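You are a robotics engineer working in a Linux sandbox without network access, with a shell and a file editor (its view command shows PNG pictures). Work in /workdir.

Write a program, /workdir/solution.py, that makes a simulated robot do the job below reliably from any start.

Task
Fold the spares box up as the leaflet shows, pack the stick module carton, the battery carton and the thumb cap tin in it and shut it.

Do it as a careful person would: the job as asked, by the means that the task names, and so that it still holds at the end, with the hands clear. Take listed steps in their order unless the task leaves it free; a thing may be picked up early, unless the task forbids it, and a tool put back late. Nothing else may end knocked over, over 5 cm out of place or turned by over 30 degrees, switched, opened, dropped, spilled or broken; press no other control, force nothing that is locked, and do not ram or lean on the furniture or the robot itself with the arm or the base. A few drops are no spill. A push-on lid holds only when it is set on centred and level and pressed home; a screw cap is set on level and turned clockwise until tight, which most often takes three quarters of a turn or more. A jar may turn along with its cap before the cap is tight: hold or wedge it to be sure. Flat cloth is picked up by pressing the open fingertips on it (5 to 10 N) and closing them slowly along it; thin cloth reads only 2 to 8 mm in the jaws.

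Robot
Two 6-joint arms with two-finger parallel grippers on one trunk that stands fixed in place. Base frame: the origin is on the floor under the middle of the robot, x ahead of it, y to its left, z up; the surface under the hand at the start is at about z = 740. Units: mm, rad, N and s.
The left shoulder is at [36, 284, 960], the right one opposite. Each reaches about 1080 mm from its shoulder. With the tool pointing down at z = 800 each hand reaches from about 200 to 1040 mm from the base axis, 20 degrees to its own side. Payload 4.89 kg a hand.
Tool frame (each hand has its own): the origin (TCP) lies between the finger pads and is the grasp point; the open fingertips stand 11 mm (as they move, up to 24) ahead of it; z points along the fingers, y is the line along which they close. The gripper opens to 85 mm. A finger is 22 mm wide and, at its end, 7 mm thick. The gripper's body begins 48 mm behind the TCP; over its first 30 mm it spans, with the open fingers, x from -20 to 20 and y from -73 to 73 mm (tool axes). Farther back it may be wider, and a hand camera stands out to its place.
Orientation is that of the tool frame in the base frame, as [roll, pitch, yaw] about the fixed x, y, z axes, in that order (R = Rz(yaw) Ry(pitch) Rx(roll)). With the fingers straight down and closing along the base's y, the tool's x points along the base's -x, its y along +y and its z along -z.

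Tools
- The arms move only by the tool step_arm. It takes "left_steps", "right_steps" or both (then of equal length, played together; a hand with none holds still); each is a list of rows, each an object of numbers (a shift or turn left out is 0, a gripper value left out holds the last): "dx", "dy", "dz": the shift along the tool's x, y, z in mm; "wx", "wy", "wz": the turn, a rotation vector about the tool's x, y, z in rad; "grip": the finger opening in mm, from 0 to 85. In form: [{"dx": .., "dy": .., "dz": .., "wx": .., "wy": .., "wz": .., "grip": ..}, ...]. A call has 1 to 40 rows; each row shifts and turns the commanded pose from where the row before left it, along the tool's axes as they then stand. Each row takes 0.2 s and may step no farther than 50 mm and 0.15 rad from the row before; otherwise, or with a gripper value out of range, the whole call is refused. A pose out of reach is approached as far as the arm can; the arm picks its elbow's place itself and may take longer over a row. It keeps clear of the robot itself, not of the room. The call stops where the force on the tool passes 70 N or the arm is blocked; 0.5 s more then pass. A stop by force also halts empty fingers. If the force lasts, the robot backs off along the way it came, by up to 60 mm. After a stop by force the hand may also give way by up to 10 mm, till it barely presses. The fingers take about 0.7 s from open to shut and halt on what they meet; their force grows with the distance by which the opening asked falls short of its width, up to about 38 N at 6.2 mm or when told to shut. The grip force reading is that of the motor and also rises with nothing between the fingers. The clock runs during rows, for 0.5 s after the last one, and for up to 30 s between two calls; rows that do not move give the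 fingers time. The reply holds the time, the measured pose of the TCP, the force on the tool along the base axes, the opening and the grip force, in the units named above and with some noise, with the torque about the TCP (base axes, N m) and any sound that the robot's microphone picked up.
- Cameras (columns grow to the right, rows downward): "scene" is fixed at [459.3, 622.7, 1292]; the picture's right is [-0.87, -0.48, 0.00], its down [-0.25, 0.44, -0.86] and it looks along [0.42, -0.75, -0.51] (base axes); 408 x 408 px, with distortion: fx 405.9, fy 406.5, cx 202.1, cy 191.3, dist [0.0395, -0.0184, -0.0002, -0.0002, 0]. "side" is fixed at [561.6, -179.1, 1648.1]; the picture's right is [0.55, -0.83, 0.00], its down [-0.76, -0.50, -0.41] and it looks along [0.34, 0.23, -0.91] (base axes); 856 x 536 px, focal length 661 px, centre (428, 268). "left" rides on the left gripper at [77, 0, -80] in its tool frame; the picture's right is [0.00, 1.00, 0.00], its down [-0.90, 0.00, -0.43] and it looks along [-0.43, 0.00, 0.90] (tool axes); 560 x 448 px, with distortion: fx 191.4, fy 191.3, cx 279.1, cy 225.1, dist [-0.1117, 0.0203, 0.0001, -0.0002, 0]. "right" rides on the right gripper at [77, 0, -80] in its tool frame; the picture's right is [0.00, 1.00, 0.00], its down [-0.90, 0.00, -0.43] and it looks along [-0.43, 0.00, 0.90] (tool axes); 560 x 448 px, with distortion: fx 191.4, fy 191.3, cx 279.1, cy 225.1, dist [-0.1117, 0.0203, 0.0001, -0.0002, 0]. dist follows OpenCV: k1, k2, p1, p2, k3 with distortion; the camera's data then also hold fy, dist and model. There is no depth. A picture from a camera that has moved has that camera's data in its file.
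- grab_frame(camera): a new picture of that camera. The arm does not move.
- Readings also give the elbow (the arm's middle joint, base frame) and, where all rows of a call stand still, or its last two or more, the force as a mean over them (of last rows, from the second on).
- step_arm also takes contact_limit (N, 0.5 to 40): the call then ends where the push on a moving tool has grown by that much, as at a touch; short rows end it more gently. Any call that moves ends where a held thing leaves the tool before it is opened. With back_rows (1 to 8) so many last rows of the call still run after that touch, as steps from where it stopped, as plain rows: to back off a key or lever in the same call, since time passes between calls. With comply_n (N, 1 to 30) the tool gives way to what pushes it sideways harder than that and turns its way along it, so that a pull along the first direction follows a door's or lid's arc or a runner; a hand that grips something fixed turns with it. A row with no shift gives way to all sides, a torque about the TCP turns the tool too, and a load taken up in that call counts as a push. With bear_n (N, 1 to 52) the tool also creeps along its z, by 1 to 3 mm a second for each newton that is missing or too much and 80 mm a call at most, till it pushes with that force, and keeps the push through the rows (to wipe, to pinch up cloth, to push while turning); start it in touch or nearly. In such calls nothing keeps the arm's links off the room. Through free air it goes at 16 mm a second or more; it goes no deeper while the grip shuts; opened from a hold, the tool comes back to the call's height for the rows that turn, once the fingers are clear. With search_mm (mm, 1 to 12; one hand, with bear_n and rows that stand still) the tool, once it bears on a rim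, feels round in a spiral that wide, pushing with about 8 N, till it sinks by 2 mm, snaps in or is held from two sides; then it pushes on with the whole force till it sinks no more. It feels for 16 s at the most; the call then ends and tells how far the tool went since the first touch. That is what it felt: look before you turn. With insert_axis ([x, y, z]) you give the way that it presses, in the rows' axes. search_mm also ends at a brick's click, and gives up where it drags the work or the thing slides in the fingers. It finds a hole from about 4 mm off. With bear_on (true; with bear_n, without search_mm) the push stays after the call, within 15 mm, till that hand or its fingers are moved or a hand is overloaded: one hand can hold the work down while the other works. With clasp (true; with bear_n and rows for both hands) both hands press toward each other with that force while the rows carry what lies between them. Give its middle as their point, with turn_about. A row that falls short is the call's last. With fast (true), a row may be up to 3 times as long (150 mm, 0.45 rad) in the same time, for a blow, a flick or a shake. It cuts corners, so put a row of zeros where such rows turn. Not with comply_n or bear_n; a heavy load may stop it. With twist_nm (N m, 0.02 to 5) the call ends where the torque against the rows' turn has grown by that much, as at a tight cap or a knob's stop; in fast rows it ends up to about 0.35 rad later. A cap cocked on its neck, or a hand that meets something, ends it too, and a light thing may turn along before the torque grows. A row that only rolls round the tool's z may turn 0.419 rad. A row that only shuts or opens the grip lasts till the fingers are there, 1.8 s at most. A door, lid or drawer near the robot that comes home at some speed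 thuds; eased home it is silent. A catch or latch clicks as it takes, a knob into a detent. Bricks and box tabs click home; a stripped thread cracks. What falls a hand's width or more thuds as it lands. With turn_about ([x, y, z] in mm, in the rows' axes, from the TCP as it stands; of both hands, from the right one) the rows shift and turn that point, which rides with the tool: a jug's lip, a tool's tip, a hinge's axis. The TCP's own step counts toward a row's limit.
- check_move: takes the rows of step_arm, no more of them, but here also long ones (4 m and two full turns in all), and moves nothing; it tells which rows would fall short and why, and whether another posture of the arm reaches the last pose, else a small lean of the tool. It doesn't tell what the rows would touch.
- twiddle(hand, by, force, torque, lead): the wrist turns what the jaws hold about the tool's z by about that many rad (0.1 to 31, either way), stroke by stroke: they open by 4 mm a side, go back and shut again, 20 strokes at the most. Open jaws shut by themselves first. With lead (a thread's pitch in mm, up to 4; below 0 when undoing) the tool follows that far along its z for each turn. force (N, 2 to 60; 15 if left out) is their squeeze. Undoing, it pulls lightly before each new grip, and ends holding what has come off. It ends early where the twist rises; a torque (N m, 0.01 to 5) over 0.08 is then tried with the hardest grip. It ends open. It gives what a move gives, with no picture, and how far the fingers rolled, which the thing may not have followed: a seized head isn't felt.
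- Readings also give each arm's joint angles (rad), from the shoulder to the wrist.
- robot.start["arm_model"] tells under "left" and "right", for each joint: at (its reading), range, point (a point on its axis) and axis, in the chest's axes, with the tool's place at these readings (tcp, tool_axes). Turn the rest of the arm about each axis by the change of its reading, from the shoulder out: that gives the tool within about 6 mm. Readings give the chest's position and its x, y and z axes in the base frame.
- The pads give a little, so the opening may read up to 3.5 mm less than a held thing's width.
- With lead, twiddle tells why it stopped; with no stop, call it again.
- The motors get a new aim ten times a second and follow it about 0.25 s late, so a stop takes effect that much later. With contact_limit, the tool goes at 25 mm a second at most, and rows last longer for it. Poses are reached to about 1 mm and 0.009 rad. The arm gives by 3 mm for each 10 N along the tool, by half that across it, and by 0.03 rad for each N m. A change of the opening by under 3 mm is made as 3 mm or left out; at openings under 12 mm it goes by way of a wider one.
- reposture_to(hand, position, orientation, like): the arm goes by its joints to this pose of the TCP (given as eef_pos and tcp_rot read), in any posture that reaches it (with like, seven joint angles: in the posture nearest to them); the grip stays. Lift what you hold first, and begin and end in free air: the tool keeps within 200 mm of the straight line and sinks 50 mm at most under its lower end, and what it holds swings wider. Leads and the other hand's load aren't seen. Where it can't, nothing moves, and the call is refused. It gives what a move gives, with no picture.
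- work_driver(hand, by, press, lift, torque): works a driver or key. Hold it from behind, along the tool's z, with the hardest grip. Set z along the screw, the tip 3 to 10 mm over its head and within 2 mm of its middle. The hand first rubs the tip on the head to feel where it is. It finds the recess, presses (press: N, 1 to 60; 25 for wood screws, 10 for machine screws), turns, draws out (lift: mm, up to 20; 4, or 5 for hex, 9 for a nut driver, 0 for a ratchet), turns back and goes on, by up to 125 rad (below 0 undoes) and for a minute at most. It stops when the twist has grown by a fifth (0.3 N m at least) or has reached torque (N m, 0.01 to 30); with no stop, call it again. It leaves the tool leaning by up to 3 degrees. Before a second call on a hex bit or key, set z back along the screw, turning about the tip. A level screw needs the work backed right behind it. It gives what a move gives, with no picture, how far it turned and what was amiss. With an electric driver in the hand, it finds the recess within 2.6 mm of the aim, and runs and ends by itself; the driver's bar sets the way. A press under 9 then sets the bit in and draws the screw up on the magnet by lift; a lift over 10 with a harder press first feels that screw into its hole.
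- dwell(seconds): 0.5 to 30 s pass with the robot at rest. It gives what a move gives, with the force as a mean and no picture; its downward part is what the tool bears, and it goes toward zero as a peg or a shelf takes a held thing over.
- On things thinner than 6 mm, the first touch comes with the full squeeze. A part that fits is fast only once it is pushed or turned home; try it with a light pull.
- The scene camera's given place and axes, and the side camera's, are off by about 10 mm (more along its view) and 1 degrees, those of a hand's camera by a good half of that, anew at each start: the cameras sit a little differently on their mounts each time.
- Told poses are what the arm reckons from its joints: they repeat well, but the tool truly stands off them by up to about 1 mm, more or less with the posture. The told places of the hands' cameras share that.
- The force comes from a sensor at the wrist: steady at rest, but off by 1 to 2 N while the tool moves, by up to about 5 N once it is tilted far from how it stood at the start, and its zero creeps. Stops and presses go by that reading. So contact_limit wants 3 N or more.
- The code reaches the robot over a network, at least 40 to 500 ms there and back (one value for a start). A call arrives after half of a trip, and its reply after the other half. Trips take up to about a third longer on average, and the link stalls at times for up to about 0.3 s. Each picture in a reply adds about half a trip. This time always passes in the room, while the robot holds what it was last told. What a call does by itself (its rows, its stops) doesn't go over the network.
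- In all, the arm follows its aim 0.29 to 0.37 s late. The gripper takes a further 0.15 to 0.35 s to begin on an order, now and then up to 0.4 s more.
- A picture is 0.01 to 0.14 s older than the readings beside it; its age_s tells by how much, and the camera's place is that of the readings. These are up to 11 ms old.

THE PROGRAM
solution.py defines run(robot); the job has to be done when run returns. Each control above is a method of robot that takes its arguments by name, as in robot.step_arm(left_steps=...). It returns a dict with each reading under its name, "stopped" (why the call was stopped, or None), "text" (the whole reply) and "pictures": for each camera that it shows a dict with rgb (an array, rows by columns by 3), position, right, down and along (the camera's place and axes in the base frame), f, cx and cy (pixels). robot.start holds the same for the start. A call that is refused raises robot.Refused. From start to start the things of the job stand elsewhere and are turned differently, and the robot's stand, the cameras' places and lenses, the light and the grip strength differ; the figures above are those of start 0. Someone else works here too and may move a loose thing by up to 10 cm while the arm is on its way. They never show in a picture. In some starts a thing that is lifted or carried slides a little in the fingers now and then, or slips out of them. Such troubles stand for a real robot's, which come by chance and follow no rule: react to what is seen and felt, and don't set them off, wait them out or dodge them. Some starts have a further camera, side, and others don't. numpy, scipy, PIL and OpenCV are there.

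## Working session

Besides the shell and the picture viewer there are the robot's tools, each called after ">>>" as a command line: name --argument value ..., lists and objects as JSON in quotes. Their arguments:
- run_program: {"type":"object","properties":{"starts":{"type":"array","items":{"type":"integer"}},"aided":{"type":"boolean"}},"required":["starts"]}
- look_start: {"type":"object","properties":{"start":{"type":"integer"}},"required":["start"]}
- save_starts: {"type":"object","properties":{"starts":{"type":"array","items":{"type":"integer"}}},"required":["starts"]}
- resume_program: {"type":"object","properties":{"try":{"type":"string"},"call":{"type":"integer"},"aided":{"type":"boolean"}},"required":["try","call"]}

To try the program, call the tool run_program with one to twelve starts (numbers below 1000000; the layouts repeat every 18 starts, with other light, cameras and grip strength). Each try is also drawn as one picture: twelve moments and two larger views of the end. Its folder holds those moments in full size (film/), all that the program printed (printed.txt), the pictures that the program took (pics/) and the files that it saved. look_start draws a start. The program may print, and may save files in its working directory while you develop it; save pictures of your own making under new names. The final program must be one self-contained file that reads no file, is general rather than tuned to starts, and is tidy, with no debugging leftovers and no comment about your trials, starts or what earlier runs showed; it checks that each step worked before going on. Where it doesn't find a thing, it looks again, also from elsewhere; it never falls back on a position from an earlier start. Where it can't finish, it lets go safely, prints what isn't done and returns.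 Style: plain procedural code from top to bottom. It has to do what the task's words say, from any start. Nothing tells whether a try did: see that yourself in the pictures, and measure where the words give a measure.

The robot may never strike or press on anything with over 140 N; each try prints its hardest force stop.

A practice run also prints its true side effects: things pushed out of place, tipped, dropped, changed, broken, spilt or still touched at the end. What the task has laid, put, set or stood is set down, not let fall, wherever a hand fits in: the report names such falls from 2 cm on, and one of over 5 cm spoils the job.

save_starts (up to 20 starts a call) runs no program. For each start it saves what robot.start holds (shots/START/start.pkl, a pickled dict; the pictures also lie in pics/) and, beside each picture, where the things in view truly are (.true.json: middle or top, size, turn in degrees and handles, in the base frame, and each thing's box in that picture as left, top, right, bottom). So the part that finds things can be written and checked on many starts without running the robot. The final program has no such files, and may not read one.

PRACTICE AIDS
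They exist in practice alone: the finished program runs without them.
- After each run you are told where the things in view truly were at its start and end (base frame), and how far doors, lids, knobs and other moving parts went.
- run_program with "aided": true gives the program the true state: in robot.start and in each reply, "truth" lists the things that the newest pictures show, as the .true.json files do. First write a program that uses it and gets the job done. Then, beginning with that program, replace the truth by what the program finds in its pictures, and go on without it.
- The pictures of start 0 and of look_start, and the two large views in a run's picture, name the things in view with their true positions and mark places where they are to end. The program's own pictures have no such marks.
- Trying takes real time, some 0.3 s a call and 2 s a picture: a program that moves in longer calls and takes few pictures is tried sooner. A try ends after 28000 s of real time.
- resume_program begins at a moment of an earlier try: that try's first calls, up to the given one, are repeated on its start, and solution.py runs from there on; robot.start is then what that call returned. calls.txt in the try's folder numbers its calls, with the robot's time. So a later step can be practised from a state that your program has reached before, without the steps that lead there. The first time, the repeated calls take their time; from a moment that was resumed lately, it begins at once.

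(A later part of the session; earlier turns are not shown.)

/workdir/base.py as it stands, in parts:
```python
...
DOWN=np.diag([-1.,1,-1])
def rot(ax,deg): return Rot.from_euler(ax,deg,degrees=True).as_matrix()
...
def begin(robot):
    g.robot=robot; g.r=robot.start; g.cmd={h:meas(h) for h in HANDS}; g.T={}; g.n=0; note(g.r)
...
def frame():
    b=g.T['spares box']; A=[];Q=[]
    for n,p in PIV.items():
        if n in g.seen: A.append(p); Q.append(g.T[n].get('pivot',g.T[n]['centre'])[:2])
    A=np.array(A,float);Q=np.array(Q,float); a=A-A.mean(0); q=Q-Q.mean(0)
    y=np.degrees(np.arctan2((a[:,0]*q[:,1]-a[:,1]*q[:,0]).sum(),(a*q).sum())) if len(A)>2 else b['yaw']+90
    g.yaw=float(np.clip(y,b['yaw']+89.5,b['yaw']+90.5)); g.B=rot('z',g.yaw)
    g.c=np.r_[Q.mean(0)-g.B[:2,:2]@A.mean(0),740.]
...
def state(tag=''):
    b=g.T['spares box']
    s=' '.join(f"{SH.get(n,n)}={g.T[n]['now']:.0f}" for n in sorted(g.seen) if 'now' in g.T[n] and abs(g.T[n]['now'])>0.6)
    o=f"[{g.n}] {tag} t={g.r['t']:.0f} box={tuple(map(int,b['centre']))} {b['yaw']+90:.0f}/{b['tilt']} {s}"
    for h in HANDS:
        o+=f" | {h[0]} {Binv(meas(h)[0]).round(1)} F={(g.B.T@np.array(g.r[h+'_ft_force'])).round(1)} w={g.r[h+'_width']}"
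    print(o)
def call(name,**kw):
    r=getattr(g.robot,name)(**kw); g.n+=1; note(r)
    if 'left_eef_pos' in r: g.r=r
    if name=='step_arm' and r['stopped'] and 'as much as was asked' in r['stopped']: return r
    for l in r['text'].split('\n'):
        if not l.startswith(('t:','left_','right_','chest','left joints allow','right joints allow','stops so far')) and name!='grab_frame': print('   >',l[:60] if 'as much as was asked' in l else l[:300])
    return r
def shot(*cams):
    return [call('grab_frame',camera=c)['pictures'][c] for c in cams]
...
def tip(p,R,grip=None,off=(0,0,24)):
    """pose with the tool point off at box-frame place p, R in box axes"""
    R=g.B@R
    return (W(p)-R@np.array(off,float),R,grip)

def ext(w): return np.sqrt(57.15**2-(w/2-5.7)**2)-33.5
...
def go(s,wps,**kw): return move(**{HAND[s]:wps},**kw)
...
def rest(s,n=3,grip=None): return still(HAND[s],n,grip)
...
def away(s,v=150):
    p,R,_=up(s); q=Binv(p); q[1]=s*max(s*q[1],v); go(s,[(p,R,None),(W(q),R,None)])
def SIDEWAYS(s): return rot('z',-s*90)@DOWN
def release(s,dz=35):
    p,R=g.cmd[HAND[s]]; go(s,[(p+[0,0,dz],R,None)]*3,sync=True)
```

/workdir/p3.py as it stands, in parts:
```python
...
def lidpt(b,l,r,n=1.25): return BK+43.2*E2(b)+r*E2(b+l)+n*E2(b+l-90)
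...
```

```bash
cd /workdir && cat p1.py && echo ------- && cat p2.py && echo ------- && cat p3.py && echo ------ && cat r.py && cat L2
```

```text
def drag(x,y,yaw=0):
    off=(0,0,ext(0)); both=lambda f,**kw: move(left=f(1),right=f(-1),**kw)
    for k in range(5):
        frame(); d=np.array([x,y])-g.c[:2]; a=yaw-g.yaw
        print('drag err',d.round(1),round(a,1))
        if np.abs(d).max()<5 and abs(a)<2: break
        both(lambda s:[tip((20,s*108,40 if k else 120),DOWN,0,off),tip((20,s*108,5),DOWN,0,off)])
        both(lambda s:[tip((19,s*108,-3),DOWN,0,off)],speed=25)
        def to(s):
            p,R=g.cmd[HAND[s]]; c=W((20,s*108,0)); c1=np.r_[x,y,740]+rot('z',yaw)@np.array([20.,s*108,0]); e=c1-c; n=np.linalg.norm(e)
            return [(p+e*(1.08+2.5/max(n,2.5)),rot('z',a)@R,0)]
        both(to,speed=30,turn=.25); state('dragged')
        both(lambda s:[up(s,50)])
    both(lambda s:[tip((0,s*150,70),SIDEWAYS(s),0,off)])

def hold(s,u,v,lean=15,N=35):
    R=rot('x',-s*lean)@SIDEWAYS(s); off=(11,0,ext(0))
    go(s,[up(s),tip((u,v,75),R,0,off),tip((u,v,6),R,0,off)])
    still(HAND[s],6,bear_n=N,bear_on=True,insert_axis=[float(x) for x in g.cmd[HAND[s]][1].T@[-.2,0,-.98]],sync=True)
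def press(s,d,F,f0,first,most):
    """push along d (box axes) till the static force is F"""
    d=np.array(d,float); step=first; gone=0
    for k in range(8):
        p,R=g.cmd[HAND[s]]; go(s,[(p+g.B@d*step,R,None)]*2,speed=20); gone+=step
        f=-(force(s)-f0)@d
        if f>.8*F or gone>=most: break
        step=min((F-f)/2.4,4)
    return f
def lean(out,deg):
    """turn that moves the wrist toward out"""
    return Rot.from_rotvec(np.radians(deg)*np.array([-out[1],out[0],0.])).as_matrix()
def flap(s,name,H,out,L,top,R0,side,w2=30,t2=15):
    H=np.array(H,float); out=np.array(out,float); o3=np.r_[out,0]
    def P(d,z,upon=0): return tip(np.r_[H+out*d,z],lean(out,t)@R0,w,(0,side*w/2,ext(w)-upon))
    w,t=85,3; off=(0,side*w/2,ext(w)); h=0
    go(s,[up(s,80),P(L+6,50)])
    for k in range(5):
        go(s,[P(L+6,12),P(L+6,3)]+[P(L+6,3)]*2,sync=True); f0=force(s)
        f=press(s,(0,0,-1),4,f0,4,10); z=at(s,off)[2]
        go(s,[P(L+6,z-1.2)])
        f2=press(s,-o3,13,f0,9,17)
        e=(at(s,off)[:2]-H)@out; c=(Binv(g.cmd[HAND[s]][0]+g.cmd[HAND[s]][1]@off)[:2]-H)@out
        h=e+1.6-L; p=e-c; print('edge',name,'h',round(h,1),'z',round(z,1),'f',f.round(1),f2.round(1),'p',p.round(1),'z',at(s,off)[2].round(1))
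        if f2<9: shift(s,(0,0,8)); continue
        r=L-1.6-p; z=z-.4
        go(s,[P(h+r*cd(a),z+r*sd(a)) for a in (3,6,10,14,18,23,28,33,39,45,45)],speed=25)
        if np.linalg.norm(force(s)-f0)>5: break
        print('slipped'); go(s,[P(L+6,z+L*sd(45))])
    go(s,[P(h+(L+4)*cd(45),z+(L+4)*sd(45)),P(h+L+6,z+25)],speed=60)
    w,t=w2,t2; U=9
    go(s,[P(h+L+10,z+16,U),P(h+L+10,z+16,U),P(h+L+8,z+12,U)],speed=60)
    E=lambda a,r,p=0: (h+r*cd(a)+1.25*sd(a)-p,z+1.25+r*sd(a)-1.25*cd(a))
    path=[P(*E(a,L,p),U) for a,p in ((16,1),(24,2.5),(32,3),(40,3),(50,2),(62,1),(75,0),(90,0))]
    path+=[P(*E(a,L-U)) for a in np.linspace(90+t,top,5)]
    go(s,path,speed=40); call('dwell',seconds=4); state(name+' top')
    go(s,[P(*E(a,L-U)) for a in (top-20,top-45,top-70)]+[P(h+18,z+L-5),P(h+18,z+L+25)],speed=80); state(name+' rest')
def side(s,top=152): flap(s,'side',(0,s*86.4),(0,s),43.5,top,DOWN,s)
def wing(s,top=160): flap(s,'wing',(172,s*81.7),(0,s),34.3,top,DOWN,s)
def tuck(s=1,top=165): flap(s,'tuck',(217.3,s*30),(1,0),34.7,top,SIDEWAYS(s),s,60,3)
def ear(s,e,wf=27):
    w=42; R=DOWN
    def P(du,dv,z=14,w=w):
        # du: finger middle beyond the hinge; dv: inner pad inside of the hinge
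        return tip((e*(58.2+du),s*(86.4-dv),z),R,w,(0,-s*w/2,ext(w)))
    go(s,[up(s),P(34,-34,70),P(34,-34)])
    go(s,[P(34,5),P(28,20),P(16,28)],speed=50)
    if e<0:
        go(s,[P(6,29)],speed=30); call('dwell',seconds=2); state('ear top')
        go(s,[P(20,29),P(42,24),P(42,24,70)],speed=60); state('ear rest'); return
    go(s,[P(-5,29),P(-30,28)],speed=50)
    go(s,[P(-36,27,w=32),P(-39,wf-1.25,w=wf)],speed=25); call('dwell',seconds=4); state('ear top')
    go(s,[P(-39,wf+6,w=w)],speed=30); rest(s,2)
    go(s,[P(-25,32),P(0,32),P(18,30),P(18,30,70)],speed=60); state('ear rest')


def tray():
    drag(635,10); shot('side'); frame(); state('placed')
    for s in (1,-1):
        hold(-s,5,-s*60); frame(); side(s); away(s); release(-s); away(-s); shot('side')
def ears():
    for s in (1,-1):
        hold(-s,5,-s*55); frame()
        for e in (-1,1): ear(s,e)
        away(s); release(-s); away(-s); shot('side')
def lidflaps():
    for s in (1,-1):
        hold(-s,165,-s*55); frame(); wing(s); away(s); release(-s); away(-s); shot('side')
    hold(-1,135,-50); frame(); tuck(); away(1); release(-1); away(-1)
    shot('side'); state('prefolded')
-------
def holdback(s,u=25,N=35):
    R=rot('x',-s*10)@rot('y',25)@rot('z',-s*172)@DOWN; off=(0,0,ext(0))
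    go(s,[up(s,110),tip((u,s*150,90),R,0,off),tip((u+10,s*15,80),R,0,off),tip((u,s*12,11),R,0,off)])
    still(HAND[s],6,bear_n=N,bear_on=True,insert_axis=[float(x) for x in g.cmd[HAND[s]][1].T@[-.2,0,-.98]],sync=True); state('held')
def holdears(s,N=30,ln=10):
    R=rot('y',ln)@rot('z',180)@DOWN; off=(0,0,ext(85))
    go(s,[up(s,110),tip((62,0,85),R,85,off),tip((62,0,85),R,85,off),tip((62,0,56),R,85,off)]); state('over ears')
    still(HAND[s],10,bear_n=N,bear_on=True,insert_axis=[float(x) for x in g.cmd[HAND[s]][1].T@[-.2,0,-.98]],sync=True); state('ears held'); print(at(s,off))
def PF(s,p,t,x,upon=0): return tip((p[0],s*22,p[1]),rot('x',-s*np.interp(t,[0,30],[18,0]))@rot('y',-t)@DOWN,0,(x,s*7,ext(0)-upon))
HF=np.array([-61.7,1.25]); D=lambda a: np.array([-cd(a),sd(a)])
def CF(s,f,th,t,r):
    h2=HF+D(f)*42.9+D(f+min(th*.7,90))*6.9; dl=max(180-f-th-t,0)
    return PF(s,h2+D(f+th)*r+D(f+th-90)*(1.25+min(22*cd(dl),41.5-r)*np.tan(np.radians(dl))),t,11)
def raisefront(s):
    P=lambda *a: PF(s,*a); C=lambda *a: CF(s,*a); H=HF
    go(s,[up(s,110,0),tip((-120,s*150,90),DOWN,0),P((-172,70),35,-11,14),P((-168,0),35,-11,14)]+[P((-168,0),35,-11,14)]*2,sync=True)
    go(s,[P(H+D(a)*r,35,-11,14) for a,r in ((0,92),(5,90),(15,89),(30,88),(45,87),(60,86))]+[P(H+D(78)*78,38,-11)],speed=50); state('fw 78')
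def roll(s):
    P=lambda *a: PF(s,*a); C=lambda *a: CF(s,*a); H=HF
    go(s,[C(84,16,45,21),C(89,26,50,28),C(90,45,52,32)],speed=50); state('th 45')
    for f,th,t in ((90,62,42),(90,80,28),(90,95,14),(90,110,4),(90,125,0),(90,140,-2),(90,155,-4),(90,170,-5),(90,180,-5),(90,188,-5),(90,196,-5),(90,204,-5),(90,212,-5),(90,220,-5)):
        go(s,[C(f,th,t,30)]*2,speed=25); state(f'{f} {th}')
        if np.linalg.norm(force(s))>35: break
    shot('side'); shift(s,(14,0,0),speed=30); state('off'); release(s,60); state('up')
def brace(s,N=50,ln=20,w=76):
    R=rot('y',ln)@rot('z',180)@DOWN; off=(11,s*-w/2,ext(w))
    off=(11,-s*w/2,ext(w))
    go(s,[up(s,110),tip((30,s*140,110),rot('z',-s*90)@DOWN,w),tip((25,s*103,75),R,w,off)])
    go(s,[tip((25,s*103,8),R,w,off),tip((25,s*87.6,8),R,w,off)],speed=60); state('beside'); print(at(s,off))
    still(HAND[s],6,bear_n=N,bear_on=True,insert_axis=[float(x) for x in g.cmd[HAND[s]][1].T@[-.2,0,-.98]],sync=True); state('braced'); print(at(s,off))
def pinch(s,v=45):
    # outer pad's end on the front wall
    def P(p,t,w): 
        R=rot('y',-t)@SIDEWAYS(s); side=-np.sign(R[0,1])
        return tip((p[0],s*v,p[1]),R,w,(0,side*w/2,ext(w)))
    O=lambda f,r=14,gap=0: HF+D(f)*r+D(f-90)*(1.25+gap)
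    go(s,[up(s,110,66),tip((-130,s*90,110),SIDEWAYS(s),66),P(O(50,75,7),40,66),P(O(50,16,7),40,66)]); state('around')
    go(s,[P(O(60),40,66),P(O(75),40,64),P(O(86),40,58)],speed=40); state('up')
    for t,w in ((36,44),(28,37),(20,29),(12,22),(6,16),(0,12)):
        go(s,[P(O(88+(t<15)*2,13),t,w)]*4,speed=40); state(f'{t} {w}')
    p,R,_=tip((-58.4,s*v,11),SIDEWAYS(s),0,(0,0,ext(9))); go(s,[(p,R,0)]*5); state('pinched'); print(g.r[HAND[s]+'_finger_force'])
def carry(s,x,y,yaw=0,v=0):
    R=SIDEWAYS(s); off=(0,0,ext(9))
    go(s,[up(s,110,30),tip((-58.2,v,80),R,30,off),tip((-58.2,v,16),R,30,off)]); rest(s,1,0); rest(s,2)
    p,R=g.cmd[HAND[s]]; Q=rot('z',yaw-g.yaw)
    go(s,[(np.r_[x,y,740]+Q@(p-g.c),Q@R,0)],speed=60); rest(s,2); rest(s,1,30); go(s,[up(s,110)]); away(s)
-------
def holdtop(s,v=48,N=14):
    off=(0,0,ext(0))
    go(s,[up(s,110,0),tip((-65.5,s*v,85),DOWN,0,off),tip((-65.5,s*v,49),DOWN,0,off)]); rest(s,2); f0=force(s)
    go(s,[tip((-66.5,s*v,38),DOWN,0,off)],speed=25); rest(s,2); state('held'); print(at(s,off),force(s)-f0)
BK=np.array([61.8,1.25]); E2=lambda a: np.array([cd(a),sd(a)])
def lidpt(b,l,r,n=1.25): return BK+43.2*E2(b)+r*E2(b+l)+n*E2(b+l-90)
def raiseback(s,v=42):
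    def P(b,w,back=0):
        t=b*.85; R=rot('y',-t)@rot('x',-s*10)@SIDEWAYS(s)
        p=lidpt(b,0,112.3+min(b,10)*.15,0)+(18+back)*E2(t+90)
        return tip((p[0],s*v,p[1]),R,w,(0,0,ext(0)))
    go(s,[up(s,100,25),P(0,25,50),P(0,25)]); rest(s,1,0); rest(s,2); state('pinched')
    for b in (10,25,40,55,70,82,91):
        go(s,[P(b,0)],speed=60); state(str(b))
    call('dwell',seconds=4)
    go(s,[P(b,0) for b in (78,65,55)],speed=80); rest(s,1,25); state('open'); go(s,[P(55,25,45)]); go(s,[up(s,210)]); state('rest')
def shut(s,v=55):
    w=60
    def P(p): return tip((p[0],s*v,p[1]),rot('x',-s*10)@rot('y',3)@SIDEWAYS(s),w,(0,s*w/2,ext(w)))
    go(s,[P((150,210)),P((195,175)),P((195,105)),P(lidpt(52,3,96))]); state('behind')
    go(s,[P(lidpt(a,5,97)) for a in (66,78,90)],speed=60); state('b90')
    for l in (20,35,50,60,66,72,78,84,89):
        go(s,[P(lidpt(90,l,95))],speed=40); state(f'l {l}')
def grab(s,v=45):
    R=SIDEWAYS(s); off=(0,0,ext(9))
    go(s,[up(s,110,30),tip((-58.2,s*v,80),R,30,off),tip((-58.2,s*v,16),R,30,off)]); rest(s,1,0); rest(s,2)
def slide(s,x,y,yaw=0):
    p,R=g.cmd[HAND[s]]; Q=rot('z',yaw-g.yaw)
    go(s,[(np.r_[x,y,740]+Q@(p-g.c),Q@R,0)],speed=60); rest(s,2)
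------
def run(robot):
    begin(robot); shot('side'); frame(); state('s'); release(-1,60); away(-1); shot('side'); state('a'); call('dwell',seconds=3); shot('side'); state('b')
    for k in range(3): shift(1,(0,0,4),speed=20); shot('side'); state('up')
    release(1,80); away(1,200); shot('side','scene'); state('free'); call('dwell',seconds=10); shot('side'); state('free')
#!/bin/bash
/workdir/L | sed 's/| r .*//; s/box=//; s/Ls=[0-9]* //; s/Rs=[0-9]* //; s/[LR]fe=[0-9]* //g; s/fw=[0-9]* //;s/iw=[0-9]* //' | cut -c1-300
```

View /workdir/v/leaf.png

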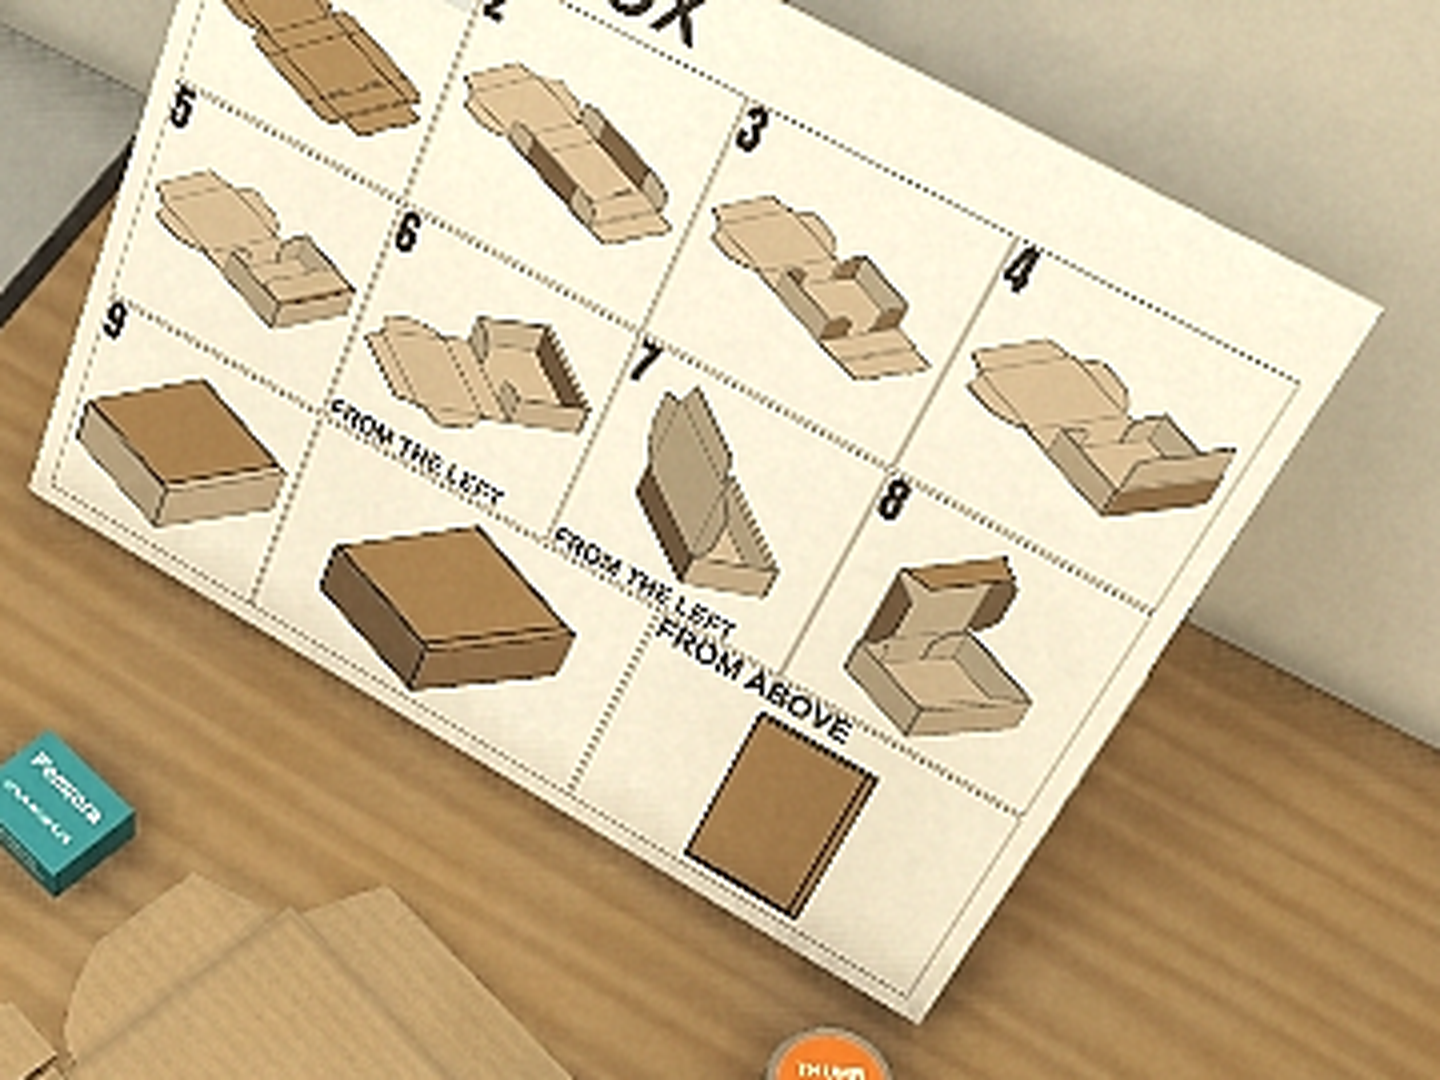

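```bash
cd /workdir && ls runs | tail -5; cat runs/036_start0/log.txt | cut -c1-330 | tail -32; echo; cat runs/037_start0/log.txt | cut -c1-330; tail -8 runs/036_start0/calls.txt | cut -c1-200
```

```text
033_start0
034_start0
035_start0
036_start0
037_start0
[1] s t=572 box=(671, 5, 742) 0/0 fw=89 iw=92 Lbe=88 Ls=89 tk=92 Rbe=88 Rw=89 Rs=89 wt=86 | l [-57.1 155.1 110.4] F=[-0.3 -0.6 -0.5] w=30.4 | r [  92.5 -144.7   95.7] F=[ 0.1 -0.4  0.1] w=0.0
[8] pinched t=586 box=(671, 5, 742) 0/0 fw=90 iw=94 Lw=89 Ls=89 tk=90 Rbe=88 Rw=89 Rs=89 wt=86 | l [217.6  45.9  42.3] F=[ 0.4  0.2 -0.4] w=2.7 | r [-58.5 -45.6  39.7] F=[-0.8 -0.7  0.4] w=9.7
[9] 10 t=587 box=(671, 6, 743) 0/1 bw=6 fw=90 iw=94 Lw=89 Ls=89 lid=4 tk=88 Rbe=88 Rw=89 Rs=89 wt=86 | l [209.8  45.9  68.9] F=[-1.1 -0.2 -0.9] w=2.7 | r [-58.2 -45.4  39.7] F=[ 0.8 -0.7  0.4] w=9.2
[10] 25 t=589 box=(671, 6, 743) 0/1 bw=15 fw=90 iw=94 Lw=89 Ls=89 lid=11 tk=84 Rbe=88 Rw=89 Rs=89 wt=86 | l [189.3  46.  105.9] F=[-0.7  1.  -1.4] w=2.7 | r [-58.5 -45.5  39.9] F=[-1.1 -0.7  0.9] w=9.7
[11] 40 t=591 box=(671, 5, 743) 0/1 bw=29 fw=90 iw=94 Lw=89 Ls=89 lid=12 tk=82 Rbe=88 Rw=89 Rs=89 wt=86 | l [159.1  45.5 136.5] F=[-0.7  1.4 -0.6] w=2.7 | r [-58.5 -45.7  39.8] F=[-0.6 -0.   1.4] w=9.7
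[12] 55 t=593 box=(671, 5, 743) 0/1 bw=44 fw=90 iw=94 Lw=89 Ls=89 lid=12 tk=79 Rbe=88 Rw=89 Rs=89 wt=86 | l [121.7  46.1 158.6] F=[-1.2  2.5 -0.2] w=2.7 | r [-58.5 -45.8  39.6] F=[-1.1 -0.8  0.9] w=9.7
[13] 70 t=594 box=(671, 5, 743) 0/1 bw=60 fw=90 iw=94 Lw=89 Ls=89 lid=12 tk=77 Rbe=88 Rw=89 Rs=89 wt=86 | l [ 80.   45.9 170. ] F=[-2.1  2.9  0.2] w=2.7 | r [-58.5 -45.8  39.7] F=[-1.6 -0.8  0.4] w=9.7
[14] 82 t=596 box=(671, 5, 742) 0/1 bw=73 fw=90 iw=94 Lw=89 Ls=89 lid=11 tk=76 Rbe=88 Rw=89 Rs=89 wt=86 | l [ 44.9  46.3 171. ] F=[-2.3  3.4  0.2] w=2.7 | r [-58.5 -45.7  39.6] F=[-0.8 -1.3 -0.1] w=9.7
[15] 91 t=598 box=(671, 5, 742) 0/0 bw=82 fw=90 iw=94 Lw=89 Ls=89 lid=10 tk=74 Rbe=89 Rw=89 Rs=89 wt=86 | l [ 18.6  46.2 167.3] F=[-2.7  4.9  0.4] w=2.7 | r [-58.4 -46.2  39.7] F=[-0.1 -2.2 -0.2] w=9.7
[18] open t=606 box=(671, 5, 742) 0/0 bw=41 fw=90 iw=94 Lw=89 Ls=89 lid=1 tk=81 Rbe=88 Rw=89 Rs=89 wt=86 | l [121.2  45.7 158.8] F=[-2.9  1.3  0.5] w=24.8 | r [-58.4 -45.9  39.6] F=[ 0.4 -0.1  0. ] w=9.7
[20] rest t=609 box=(671, 5, 742) 0/0 bw=41 fw=90 iw=94 Lbe=88 Lw=89 Ls=89 tk=81 Rbe=88 Rs=89 wt=86 | l [ 89.   45.9 210.5] F=[-2.4  1.3  0.1] w=24.8 | r [-58.3 -46.   39.6] F=[ 0.3 -0.1  0.5] w=9.7
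[31] held t=626 box=(700, 10, 741) 0/0 bw=40 fw=91 iw=94 Lbe=88 Lw=89 Ls=89 tk=81 Rbe=88 Rs=89 wt=85 | l [ 59.7  41.  210.5] F=[-2.4  1.2  0.2] w=24.8 | r [-64.7 -47.9  69.5] F=[-1.3 -3.  17.3] w=0.0
[-64.47014899 -48.03148371  46.13627408] [-0.89999787 -2.4000008  17.        ]
[32] behind t=630 box=(699, 10, 741) 0/0 bw=34 fw=91 iw=94 Lbe=88 Lw=89 lid=26 tk=112 Rbe=88 Rw=89 Rs=89 wt=85 | l [119.1  59.8 143.5] F=[ 8.7  3.1 12.2] w=61.9 | r [-65.4 -48.5  69.6] F=[-1.2 -3.9 16.6] w=0.0
[33] b90 t=633 box=(699, 10, 741) 0/0 fw=91 iw=94 Lbe=88 Lw=89 Ls=89 lid=58 tk=94 Rbe=88 Rw=89 Rs=89 wt=85 | l [ 25.4  58.7 162.9] F=[0.3 0.7 2.9] w=60.1 | r [-65.4 -48.5  69.5] F=[-2.5 -3.8 17.7] w=0.0
[34] l 20 t=635 box=(699, 11, 741) 0/0 fw=91 iw=94 Lbe=88 Lw=89 Ls=89 lid=50 tk=92 Rbe=88 Rw=89 Rs=89 wt=85 | l [  1.5  58.2 154.4] F=[ 0.6 -0.4 -0.1] w=60.1 | r [-65.3 -48.4  69.5] F=[-2.4 -3.3 17.6] w=0.0
[35] l 35 t=637 box=(699, 11, 741) 0/0 fw=91 iw=94 Lbe=88 Lw=89 Ls=89 lid=51 tk=92 Rbe=88 Rw=89 Rs=89 wt=85 | l [-20.4  58.5 142.7] F=[ 0.5 -0.5  0.1] w=60.1 | r [-65.2 -48.4  69.5] F=[-2.  -3.2 17.3] w=0.0
[36] l 50 t=639 box=(699, 11, 741) 0/0 fw=91 iw=94 Lbe=89 Lw=89 Ls=89 lid=57 tk=92 Rbe=89 Rw=89 Rs=89 wt=85 | l [-39.3  58.2 126.4] F=[ 0.6 -0.5  0. ] w=60.1 | r [-65.2 -48.3  69.5] F=[-1.7 -2.9 17. ] w=0.0
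[37] l 60 t=640 box=(699, 11, 741) 0/0 fw=91 iw=94 Lbe=90 Lw=89 Ls=89 lid=59 tk=93 Rbe=90 Rw=89 Rs=89 wt=85 | l [-48.5  58.5 113.4] F=[0.2 0.  0.7] w=60.1 | r [-65.2 -48.3  69.5] F=[-1.9 -3.1 17.3] w=0.0
[38] l 66 t=642 box=(699, 11, 741) 0/0 fw=91 iw=94 Lbe=90 Lw=89 Ls=89 lid=65 tk=97 Rbe=90 Rw=89 Rs=89 wt=85 | l [-53.4  58.3 104.6] F=[ 1.5 -0.1  0.6] w=60.5 | r [-65.1 -48.3  69.5] F=[-1.9 -2.6 17.8] w=0.0
[39] l 72 t=643 box=(699, 11, 741) 1/0 fw=91 iw=94 Lbe=90 Lw=89 Ls=89 lid=72 tk=99 Rbe=90 Rw=89 Rs=89 wt=85 | l [-57.   58.5  94.9] F=[-0.4 -0.3  1.2] w=60.1 | r [-65.1 -48.2  69.5] F=[-1.7 -3.  17.5] w=0.0
[40] l 78 t=644 box=(699, 11, 741) 1/0 fw=90 iw=91 Lbe=90 Lw=89 Ls=89 lid=72 tk=98 Rbe=90 Rw=89 Rs=89 wt=90 | l [-56.3  58.5  92. ] F=[ 4.1 -0.7 12.8] w=61.5 | r [-65.1 -48.2  69.2] F=[-0.9 -2.5 16.4] w=0.0
[41] l 84 t=646 box=(699, 11, 742) 1/1 fw=90 iw=89 Lbe=92 Lw=89 Ls=89 lid=72 tk=98 Rbe=92 Rw=89 Rs=89 wt=92 | l [-54.8  58.1  88.7] F=[11.9 -1.8 23.5] w=64.0 | r [-65.6 -48.2  69.1] F=[-2.5 -2.5 16.2] w=0.0
[42] l 89 t=648 box=(690, 19, 741) 9/0 bw=89 fw=91 iw=88 Lbe=90 Lw=89 Ls=90 lid=86 tk=94 Rw=89 Rs=90 wt=92 | l [-62.3  58.   67.4] F=[-0.6 -0.   0.8] w=61.5 | r [-66.2 -47.9  69.3] F=[-3.4 -2.  16.3] w=0.0

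[1] s t=648 box=(690, 19, 741) 9/0 bw=87 fw=91 iw=88 Lbe=89 Lw=89 Ls=90 lid=91 tk=92 Rw=89 Rs=90 wt=92 | l [-42.9  57.6  67.3] F=[-1.  -0.1  0.5] w=60.5 | r [-64.5 -46.6  69. ] F=[-4.  -1.4 16.9] w=0.0
[4] a t=653 box=(690, 19, 741) 9/0 bw=90 fw=89 iw=88 Lbe=90 Lw=89 Ls=90 lid=90 tk=92 Rw=89 Rs=90 wt=91 | l [-42.8  57.8  67.1] F=[0.1 0.1 0.5] w=60.5 | r [ -63.4 -150.   121.8] F=[-0.4  0.4  0. ] w=0.0
[6] b t=657 box=(690, 19, 741) 9/0 bw=90 fw=89 iw=88 Lbe=90 Lw=89 Ls=90 lid=90 tk=92 Rw=89 Rs=90 wt=91 | l [-42.8  57.8  67.1] F=[-0.4 -0.6  0.6] w=60.5 | r [ -63.4 -150.1  121.7] F=[-0.3  0.4  0.1] w=0.0
[8] up t=659 box=(690, 19, 741) 9/0 bw=89 fw=89 iw=88 Lbe=90 Lw=89 Ls=90 lid=88 tk=92 Rw=89 Rs=90 wt=91 | l [-42.7  57.9  70.6] F=[ 0.4 -0.5 -0.1] w=60.5 | r [ -63.4 -150.2  121.7] F=[-0.4  0.3  0.1] w=0.0
[10] up t=660 box=(690, 19, 741) 9/0 bw=88 fw=89 iw=88 Lbe=89 Lw=89 Ls=90 lid=86 tk=92 Rw=89 Rs=90 wt=91 | l [-42.4  57.6  74.3] F=[ 0.2 -0.6 -0.2] w=60.5 | r [ -63.4 -150.2  121.7] F=[-0.6  0.2  0. ] w=0.0
[12] up t=662 box=(689, 19, 741) 10/0 bw=86 fw=89 iw=88 Lbe=89 Lw=89 Ls=90 lid=84 tk=92 Rw=89 Rs=90 wt=91 | l [-42.5  57.9  78.9] F=[ 0.  -0.4 -0.2] w=60.5 | r [ -63.4 -150.1  121.7] F=[-0.5  0.3  0.1] w=0.0
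[16] free t=667 box=(636, -1, 741) 32/0 fw=89 iw=88 Lbe=88 Lw=89 Ls=90 lid=54 tk=92 Rbe=88 Rw=89 Rs=90 wt=91 | l [-42.7 200.1 158.7] F=[-0.5 -0.2 -0.7] w=60.1 | r [ -63.3 -149.8  121.9] F=[-0.   0.5 -0.1] w=0.0
[18] free t=679 box=(636, -1, 741) 32/0 fw=89 iw=88 Lbe=88 Lw=89 Ls=90 lid=54 tk=92 Rbe=88 Rw=89 Rs=90 wt=91 | l [-42.6 200.2 158.6] F=[-0.3 -0.1 -0.9] w=60.1 | r [ -63.4 -150.3  121.7] F=[0.  0.8 0.1] w=0.0
313 640.4 s step_arm
314 641.7 s step_arm
315 643.0 s step_arm
316 644.3 s step_arm
317 646.3 s step_arm
318 647.7 s step_arm
319 648.1 s grab_frame
320 648.5 s grab_frame
```

```bash
cd /workdir && cat > r.py <<'E'
def run(robot):
    begin(robot); shot('side'); frame(); state('s'); release(-1,30); shot('side'); frame()
    off=(0,0,ext(0)); R=rot('x',8)@DOWN
    go(-1,[tip((-42,-50,70),DOWN,0,off),tip((-42,-50,52),DOWN,0,off)]); rest(-1,2); shot('side'); state('over')
    for z in (48,46,44,42,38,34,30):
        go(-1,[tip((-42,-50,z),DOWN,0,off)]*3,speed=20); shot('side'); state(f'z {z}')
    call('dwell',seconds=8); shot('side'); state('dw')
    release(1,60); away(1,200); shot('side'); state('left off')
    for z in (42,46,50,54,60):
        go(-1,[tip((-42,-50,z),DOWN,0,off)]*3,speed=20); shot('side'); state(f'z {z}')
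E
cat base.py p1.py p2.py p3.py r.py > solution.py
```

```text
(no output)
```

>>> resume_program --try "036_start0" --call 320 --aided true

```text
start 0: the program ran to its end; ended at 694 s after 35 calls; force stops 0; side effects: spares box lid is still touched; picture: runs/038_start0/film.png
truly, at the start (base frame, mm): spares box middle [751.0, 23.0, 741.0], turned -108.0 degrees; stick module carton middle [963.0, 133.0, 750.0], turned -105.0 degrees; spares box inside top [753.0, 22.0, 743.0], turned -108.0 degrees; battery carton middle [943.0, 207.0, 749.0], turned -95.0 degrees; thumb cap tin middle [1022.0, -175.0, 750.0], turned -63.0 degrees; spares box right side middle [718.0, -81.0, 741.0], turned to 0.0 degrees (shut 90.0, open 0.0); spares box inner wall middle [624.0, 63.0, 741.0], turned to -0.0 degrees (shut 90.0, open 0.0); spares box right front ear middle [637.0, -55.0, 741.0], turned to -0.0 degrees (shut 90.0, open 0.0); spares box left front ear middle [702.0, 151.0, 741.0], turned to -0.0 degrees (shut 90.0, open 0.0); spares box wall top middle [648.0, 55.0, 741.0], turned to -0.0 degrees (shut 90.0, open 0.0); spares box right back ear middle [797.0, -105.0, 741.0], turned to 0.0 degrees (shut 90.0, open 0.0); spares box front wall middle [672.0, 48.0, 741.0], turned to -0.0 degrees (shut 90.0, open 0.0); spares box right lid wing middle [878.0, -120.0, 741.0], turned to 0.0 degrees (shut 90.0, open 0.0); spares box left side middle [784.0, 126.0, 741.0], turned to 0.0 degrees (shut 90.0, open 0.0); spares box back wall middle [830.0, -2.0, 741.0], turned to -0.0 degrees (shut 90.0, open 0.0); spares box lid middle [905.0, -26.0, 741.0], turned to -0.0 degrees (shut 90.0, open 0.0)
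truly, at the end (base frame, mm): spares box middle [691.0, 19.0, 741.0], turned -81.0 degrees; stick module carton middle [963.0, 133.0, 750.0], turned -105.0 degrees; battery carton middle [943.0, 207.0, 749.0], turned -95.0 degrees; thumb cap tin middle [1022.0, -175.0, 750.0], turned -63.0 degrees; spares box wall top middle [633.0, 10.0, 785.0], turned to 90.5 degrees (shut 90.0, open 0.0); spares box lid flap middle [642.0, 11.0, 781.0], turned to 90.6 degrees (shut 90.0, open 0.0); spares box right lid wing middle [707.0, -61.0, 776.0], turned to 89.2 degrees (shut 90.0, open 0.0); spares box lid middle [699.0, 21.0, 791.0], turned to 86.6 degrees (shut 90.0, open 0.0); spares box inner wall middle [637.0, 11.0, 763.0], turned to 88.5 degrees (shut 90.0, open 0.0); spares box front wall middle [630.0, 10.0, 763.0], turned to 89.3 degrees (shut 90.0, open 0.0); spares box right side middle [704.0, -66.0, 763.0], turned to 89.6 degrees (shut 90.0, open 0.0); spares box back wall middle [753.0, 29.0, 763.0], turned to 86.4 degrees (shut 90.0, open 0.0); spares box left lid wing middle [681.0, 101.0, 776.0], turned to 88.8 degrees (shut 90.0, open 0.0); spares box left side middle [677.0, 105.0, 763.0], turned to 89.6 degrees (shut 90.0, open 0.0); spares box left back ear middle [739.0, 90.0, 763.0], turned to 89.3 degrees (shut 90.0, open 0.0); blue lead middle [808.0, 414.0, 742.0]
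truly, parts that move: spares box right side turns from 90 (shut) to 0 (open) degrees: 0 at the start, 0 to 89.6 on the way, 89.6 at the end; spares box inner wall turns from 90 (shut) to 0 (open) degrees: -0 at the start, -0 to 88.5 on the way, 88.5 at the end; spares box right front ear turns from 90 (shut) to 0 (open) degrees: -0 at the start, -0 to -0 on the way, -0 at the end; spares box left front ear turns from 90 (shut) to 0 (open) degrees: -0 at the start, -0 to -0 on the way, -0 at the end; spares box wall top turns from 90 (shut) to 0 (open) degrees: -0 at the start, -0 to 92 on the way, 90.5 at the end; spares box right back ear turns from 90 (shut) to 0 (open) degrees: 0 at the start, 0 to 0 on the way, 0 at the end; spares box front wall turns from 90 (shut) to 0 (open) degrees: -0 at the start, -0 to 90.6 on the way, 89.3 at the end; spares box right lid wing turns from 90 (shut) to 0 (open) degrees: 0 at the start, 0 to 89.3 on the way, 89.2 at the end
```

```bash
cd /workdir && ./L | cut -c1-330
```

```text
[1] s t=648 box=(690, 19, 741) 9/0 bw=87 fw=91 iw=88 Lbe=89 Lw=89 Ls=90 lid=91 tk=92 Rw=89 Rs=90 wt=92 | l [-42.9  57.6  67.3] F=[-1.  -0.1  0.5] w=60.5 | r [-64.5 -46.6  69. ] F=[-4.  -1.4 16.9] w=0.0
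[6] over t=654 box=(690, 19, 741) 9/0 bw=90 fw=89 iw=88 Lbe=90 Lw=89 Ls=90 lid=90 tk=92 Rw=89 Rs=90 wt=91 | l [-42.7  57.6  66.9] F=[-0.5 -0.3  0.7] w=60.5 | r [-41.6 -49.3  75.2] F=[-0.1 -0.3 -0.1] w=0.0
[8] z 48 t=656 box=(690, 19, 741) 9/0 bw=90 fw=89 iw=88 Lbe=90 Lw=89 Ls=90 lid=90 tk=92 Rw=89 Rs=90 wt=91 | l [-42.7  57.6  66.9] F=[-0.2 -0.4  0.5] w=60.5 | r [-41.8 -49.2  70.8] F=[-0.1 -0.3 -0.1] w=0.0
[10] z 46 t=658 box=(690, 19, 741) 9/0 bw=90 fw=89 iw=88 Lbe=90 Lw=89 Ls=90 lid=90 tk=92 Rw=89 Rs=90 wt=91 | l [-42.7  57.6  66.8] F=[-0.3 -0.2  0.4] w=60.5 | r [-42.  -48.9  69.1] F=[-0.6 -0.3  0.5] w=0.0
[12] z 44 t=660 box=(690, 19, 741) 9/0 bw=90 fw=89 iw=88 Lbe=90 Lw=89 Ls=90 lid=92 tk=92 Rw=89 Rs=90 wt=91 | l [-42.7  57.7  66.6] F=[-0.3 -0.4 -0.7] w=60.1 | r [-41.7 -49.1  67.2] F=[-0.  -0.2  1.1] w=0.0
[14] z 42 t=662 box=(690, 19, 741) 9/0 bw=90 fw=89 iw=88 Lbe=90 Lw=89 Ls=90 lid=92 tk=92 Rw=89 Rs=90 wt=91 | l [-42.6  57.7  66.7] F=[-0.3 -0.1 -0.7] w=60.1 | r [-41.6 -49.1  65.6] F=[ 0.6 -0.6  0.6] w=0.0
[16] z 38 t=664 box=(690, 19, 741) 9/0 bw=90 fw=89 iw=88 Lbe=90 Lw=89 Ls=90 lid=94 tk=92 Rw=89 Rs=90 wt=91 | l [-42.7  57.7  66.8] F=[-0.4 -0.3 -0.5] w=60.1 | r [-41.7 -49.   64. ] F=[-1.5 -1.2  5.8] w=0.0
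[18] z 34 t=666 box=(690, 19, 741) 9/0 bw=90 fw=89 iw=88 Lbe=90 Lw=89 Ls=90 lid=94 tk=91 Rw=89 Rs=90 wt=91 | l [-42.9  57.6  66.9] F=[-0.1 -0.2 -0.5] w=60.1 | r [-41.5 -48.9  63.7] F=[-4.1 -2.1 13. ] w=0.0
[20] z 30 t=669 box=(690, 19, 741) 9/0 bw=90 fw=89 iw=88 Lbe=90 Lw=89 Ls=90 lid=94 tk=91 Rw=89 Rs=90 wt=91 | l [-43.   57.7  67. ] F=[-0.1 -0.3 -0.6] w=60.1 | r [-41.5 -49.1  63.2] F=[-3.5 -1.5 20.9] w=0.0
[22] dw t=678 box=(690, 19, 741) 9/0 bw=89 fw=89 iw=88 Lbe=89 Lw=89 Ls=90 lid=95 tk=89 Rw=89 Rs=90 wt=91 | l [-43.   57.7  67. ] F=[-0.3 -0.4 -0.6] w=60.1 | r [-40.5 -49.   63.2] F=[-1.8 -1.2 21.2] w=0.0
[25] left off t=682 box=(690, 19, 741) 9/0 bw=89 fw=89 iw=88 Lbe=89 Lw=89 Ls=90 lid=95 tk=89 Rw=89 Rs=90 wt=91 | l [-43.4 199.6 127.6] F=[ 0.  -0.6 -0.5] w=60.1 | r [-40.4 -49.   63.2] F=[-1.4 -1.5 20.8] w=0.0
[27] z 42 t=684 box=(690, 19, 741) 9/0 bw=90 fw=89 iw=88 Lbe=90 Lw=89 Ls=90 lid=92 tk=90 Rw=89 Rs=90 wt=91 | l [-43.2 199.  127.1] F=[ 0.1 -0.6 -0.8] w=60.1 | r [-41.9 -49.   65.9] F=[ 0.2 -0.3  0.8] w=0.0
[29] z 46 t=686 box=(690, 19, 741) 9/0 bw=90 fw=89 iw=88 Lbe=90 Lw=89 Ls=90 lid=91 tk=90 Rw=89 Rs=90 wt=91 | l [-43.1 199.  127.1] F=[-0.2 -0.6 -0.7] w=60.1 | r [-41.9 -49.1  69.3] F=[ 0.7 -0.2  0.7] w=0.0
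[31] z 50 t=689 box=(690, 19, 741) 9/0 bw=88 fw=89 iw=88 Lbe=89 Lw=89 Ls=90 lid=89 tk=90 Rw=89 Rs=90 wt=91 | l [-43.1 199.  127.1] F=[ 0.  -0.5 -0.7] w=60.1 | r [-41.8 -49.3  73.7] F=[ 0.8 -0.1  0.3] w=0.0
[33] z 54 t=691 box=(691, 19, 741) 9/0 bw=88 fw=89 iw=88 Lbe=89 Lw=89 Ls=90 lid=88 tk=90 Rw=89 Rs=90 wt=90 | l [-43.1 199.  127.1] F=[-0.2 -0.5 -0.8] w=60.1 | r [-42.1 -49.2  77.9] F=[-0.8 -0.9  0.4] w=0.0
[35] z 60 t=693 box=(691, 19, 741) 9/0 bw=86 fw=89 iw=88 Lbe=89 Lw=89 Ls=90 lid=87 tk=91 Rw=89 Rs=90 wt=90 | l [-43.2 199.  127.1] F=[-0.  -0.2 -0.8] w=60.1 | r [-42.  -48.9  83. ] F=[-0.2 -0.2  0.6] w=0.0
```

```bash
cd /workdir
cat > r.py <<'E'
def run(robot):
    begin(robot); shot('side'); frame(); state('s'); s=1; w=85; v=42
    def P(p): return tip((p[0],s*v,p[1]),rot('x',-s*10)@rot('y',3)@SIDEWAYS(s),w,(0,s*w/2,ext(w)))
    go(s,[P((150,210)),P((200,175)),P((195,92))]); shot('side'); state('behind')
    for k in range(4):
        go(s,[P(lidpt(a,8,101)) for a in (45,55,66,78,90)],speed=60); call('dwell',seconds=5); shot('side'); state('b90')
        go(s,[P(lidpt(a,4,101)) for a in (78,66,55,45,36)],speed=60); call('dwell',seconds=2); shot('side','scene'); state('rest')
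E
cat base.py p1.py p2.py p3.py r.py > solution.py; sed -n 292,298p runs/036_start0/calls.txt
```

```text
292 602.3 s dwell
293 604.9 s step_arm
294 606.4 s step_arm
295 607.7 s step_arm
296 609.0 s step_arm
297 609.4 s grab_frame
298 609.9 s grab_frame
```

>>> resume_program --try "036_start0" --call 296 --aided true

```text
start 0: the program ran to its end; ended at 686 s after 31 calls; force stops 0; side effects: spares box front is still touched; spares box inner is still touched; picture: runs/039_start0/film.png
truly, at the start (base frame, mm): spares box middle [751.0, 23.0, 741.0], turned -108.0 degrees; stick module carton middle [963.0, 133.0, 750.0], turned -105.0 degrees; spares box inside top [753.0, 22.0, 743.0], turned -108.0 degrees; battery carton middle [943.0, 207.0, 749.0], turned -95.0 degrees; thumb cap tin middle [1022.0, -175.0, 750.0], turned -63.0 degrees; spares box right side middle [718.0, -81.0, 741.0], turned to 0.0 degrees (shut 90.0, open 0.0); spares box inner wall middle [624.0, 63.0, 741.0], turned to -0.0 degrees (shut 90.0, open 0.0); spares box right front ear middle [637.0, -55.0, 741.0], turned to -0.0 degrees (shut 90.0, open 0.0); spares box left front ear middle [702.0, 151.0, 741.0], turned to -0.0 degrees (shut 90.0, open 0.0); spares box wall top middle [648.0, 55.0, 741.0], turned to -0.0 degrees (shut 90.0, open 0.0); spares box right back ear middle [797.0, -105.0, 741.0], turned to 0.0 degrees (shut 90.0, open 0.0); spares box front wall middle [672.0, 48.0, 741.0], turned to -0.0 degrees (shut 90.0, open 0.0); spares box right lid wing middle [878.0, -120.0, 741.0], turned to 0.0 degrees (shut 90.0, open 0.0); spares box left side middle [784.0, 126.0, 741.0], turned to 0.0 degrees (shut 90.0, open 0.0); spares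 box back wall middle [830.0, -2.0, 741.0], turned to -0.0 degrees (shut 90.0, open 0.0); spares box lid middle [905.0, -26.0, 741.0], turned to -0.0 degrees (shut 90.0, open 0.0)
truly, at the end (base frame, mm): spares box middle [671.0, 5.0, 742.0], turned -90.0 degrees; stick module carton middle [963.0, 133.0, 750.0], turned -105.0 degrees; spares box inside top [673.0, 5.0, 743.0], turned -90.0 degrees; battery carton middle [943.0, 207.0, 749.0], turned -95.0 degrees; thumb cap tin middle [1022.0, -175.0, 750.0], turned -63.0 degrees; spares box right front ear middle [613.0, -54.0, 764.0], turned to 89.6 degrees (shut 90.0, open 0.0); spares box left lid wing middle [789.0, 88.0, 828.0], turned to 88.8 degrees (shut 90.0, open 0.0); spares box wall top middle [613.0, 5.0, 785.0], turned to 85.9 degrees (shut 90.0, open 0.0); spares box inner wall middle [616.0, 5.0, 764.0], turned to 94.8 degrees (shut 90.0, open 0.0); spares box front wall middle [609.0, 5.0, 763.0], turned to 89.6 degrees (shut 90.0, open 0.0); spares box lid middle [799.0, 5.0, 816.0], turned to 0.9 degrees (shut 90.0, open 0.0); spares box lid flap middle [825.0, 6.0, 871.0], turned to 81.2 degrees (shut 90.0, open 0.0); spares box right side middle [671.0, -81.0, 763.0], turned to 89.1 degrees (shut 90.0, open 0.0); spares box left back ear middle [730.0, 68.0, 763.0], turned to 88.3 degrees (shut 90.0, open 0.0); spares box back wall middle [747.0, 5.0, 758.0], turned to 47.8 degrees (shut 90.0, open 0.0); spares box right back ear middle [730.0, -57.0, 763.0], turned to 88.1 degrees (shut 90.0, open 0.0)
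truly, parts that move: spares box right side turns from 90 (shut) to 0 (open) degrees: 0 at the start, 0 to 89.2 on the way, 89.1 at the end; spares box inner wall turns from 90 (shut) to 0 (open) degrees: -0 at the start, -0 to 94.8 on the way, 94.8 at the end; spares box right front ear turns from 90 (shut) to 0 (open) degrees: -0 at the start, -0 to 89.6 on the way, 89.6 at the end; spares box left front ear turns from 90 (shut) to 0 (open) degrees: -0 at the start, -0 to -0 on the way, -0 at the end; spares box wall top turns from 90 (shut) to 0 (open) degrees: -0 at the start, -0 to 86.5 on the way, 85.9 at the end; spares box right back ear turns from 90 (shut) to 0 (open) degrees: 0 at the start, 0 to 90 on the way, 88.1 at the end; spares box front wall turns from 90 (shut) to 0 (open) degrees: -0 at the start, -0 to 90.5 on the way, 89.6 at the end; spares box right lid wing turns from 90 (shut) to 0 (open) degrees: 0 at the start, 0 to 89.4 on the way, 89.3 at the end
```

```bash
cd /workdir && ./L2
```

```text
[1] s t=609 (671, 5, 742) 0/0 bw=41 Lbe=88 Lw=89 tk=81 Rbe=88 wt=86 | l [ 89.   45.9 210.5] F=[-2.4  1.3  0.1] w=24.8 
[3] behind t=613 (671, 5, 742) 0/0 bw=41 Lbe=88 Lw=89 tk=81 Rbe=88 Rw=89 wt=86 | l [153.1  44.  104.6] F=[-0.5 -0.5 -0.5] w=85.3 
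[6] b90 t=624 (671, 6, 742) 0/1 bw=90 Lw=89 lid=7 tk=81 Rbe=90 Rw=89 wt=86 | l [  6.9  44.  156.3] F=[ 0.3 -0.8 -0.9] w=85.3 
[10] rest t=631 (671, 5, 742) 0/0 bw=47 Lbe=88 Lw=89 lid=1 tk=81 Rbe=88 Rw=89 wt=86 | l [133.1  43.3 102.2] F=[-0.1 -0.5 -0.7] w=85.3 
[13] b90 t=642 (671, 5, 742) 0/0 bw=91 Lw=89 lid=7 tk=81 Rbe=90 Rw=89 wt=86 | l [  7.   43.3 155.8] F=[ 0.8 -0.3 -0.6] w=85.3 
[17] rest t=649 (671, 5, 742) 0/0 bw=48 Lbe=88 Lw=89 lid=1 tk=81 Rbe=88 Rw=89 wt=86 | l [132.7  43.9 102.2] F=[-0.2 -0.2 -0.6] w=85.3 
[20] b90 t=660 (671, 5, 742) 0/1 bw=91 Lw=89 lid=6 tk=81 Rbe=90 Rw=89 wt=86 | l [  7.   43.9 156.1] F=[ 0.9 -0.4 -0.7] w=85.3 
[24] rest t=667 (671, 5, 742) 0/0 bw=48 Lbe=88 Lw=89 lid=1 tk=81 Rbe=88 Rw=89 wt=86 | l [132.4  44.3 102. ] F=[-0.3 -0.3 -0.8] w=85.3 
[27] b90 t=678 (671, 6, 742) 0/0 bw=91 Lw=89 lid=6 tk=81 Rbe=90 Rw=89 wt=86 | l [  7.3  44.1 155.8] F=[ 1.  -0.4 -0.6] w=85.3 
[31] rest t=685 (671, 5, 742) 0/0 bw=48 Lbe=88 Lw=89 lid=1 tk=81 Rbe=88 Rw=89 wt=86 | l [132.5  44.1 101.6] F=[-0.2 -0.1 -0.7] w=85.3 
```

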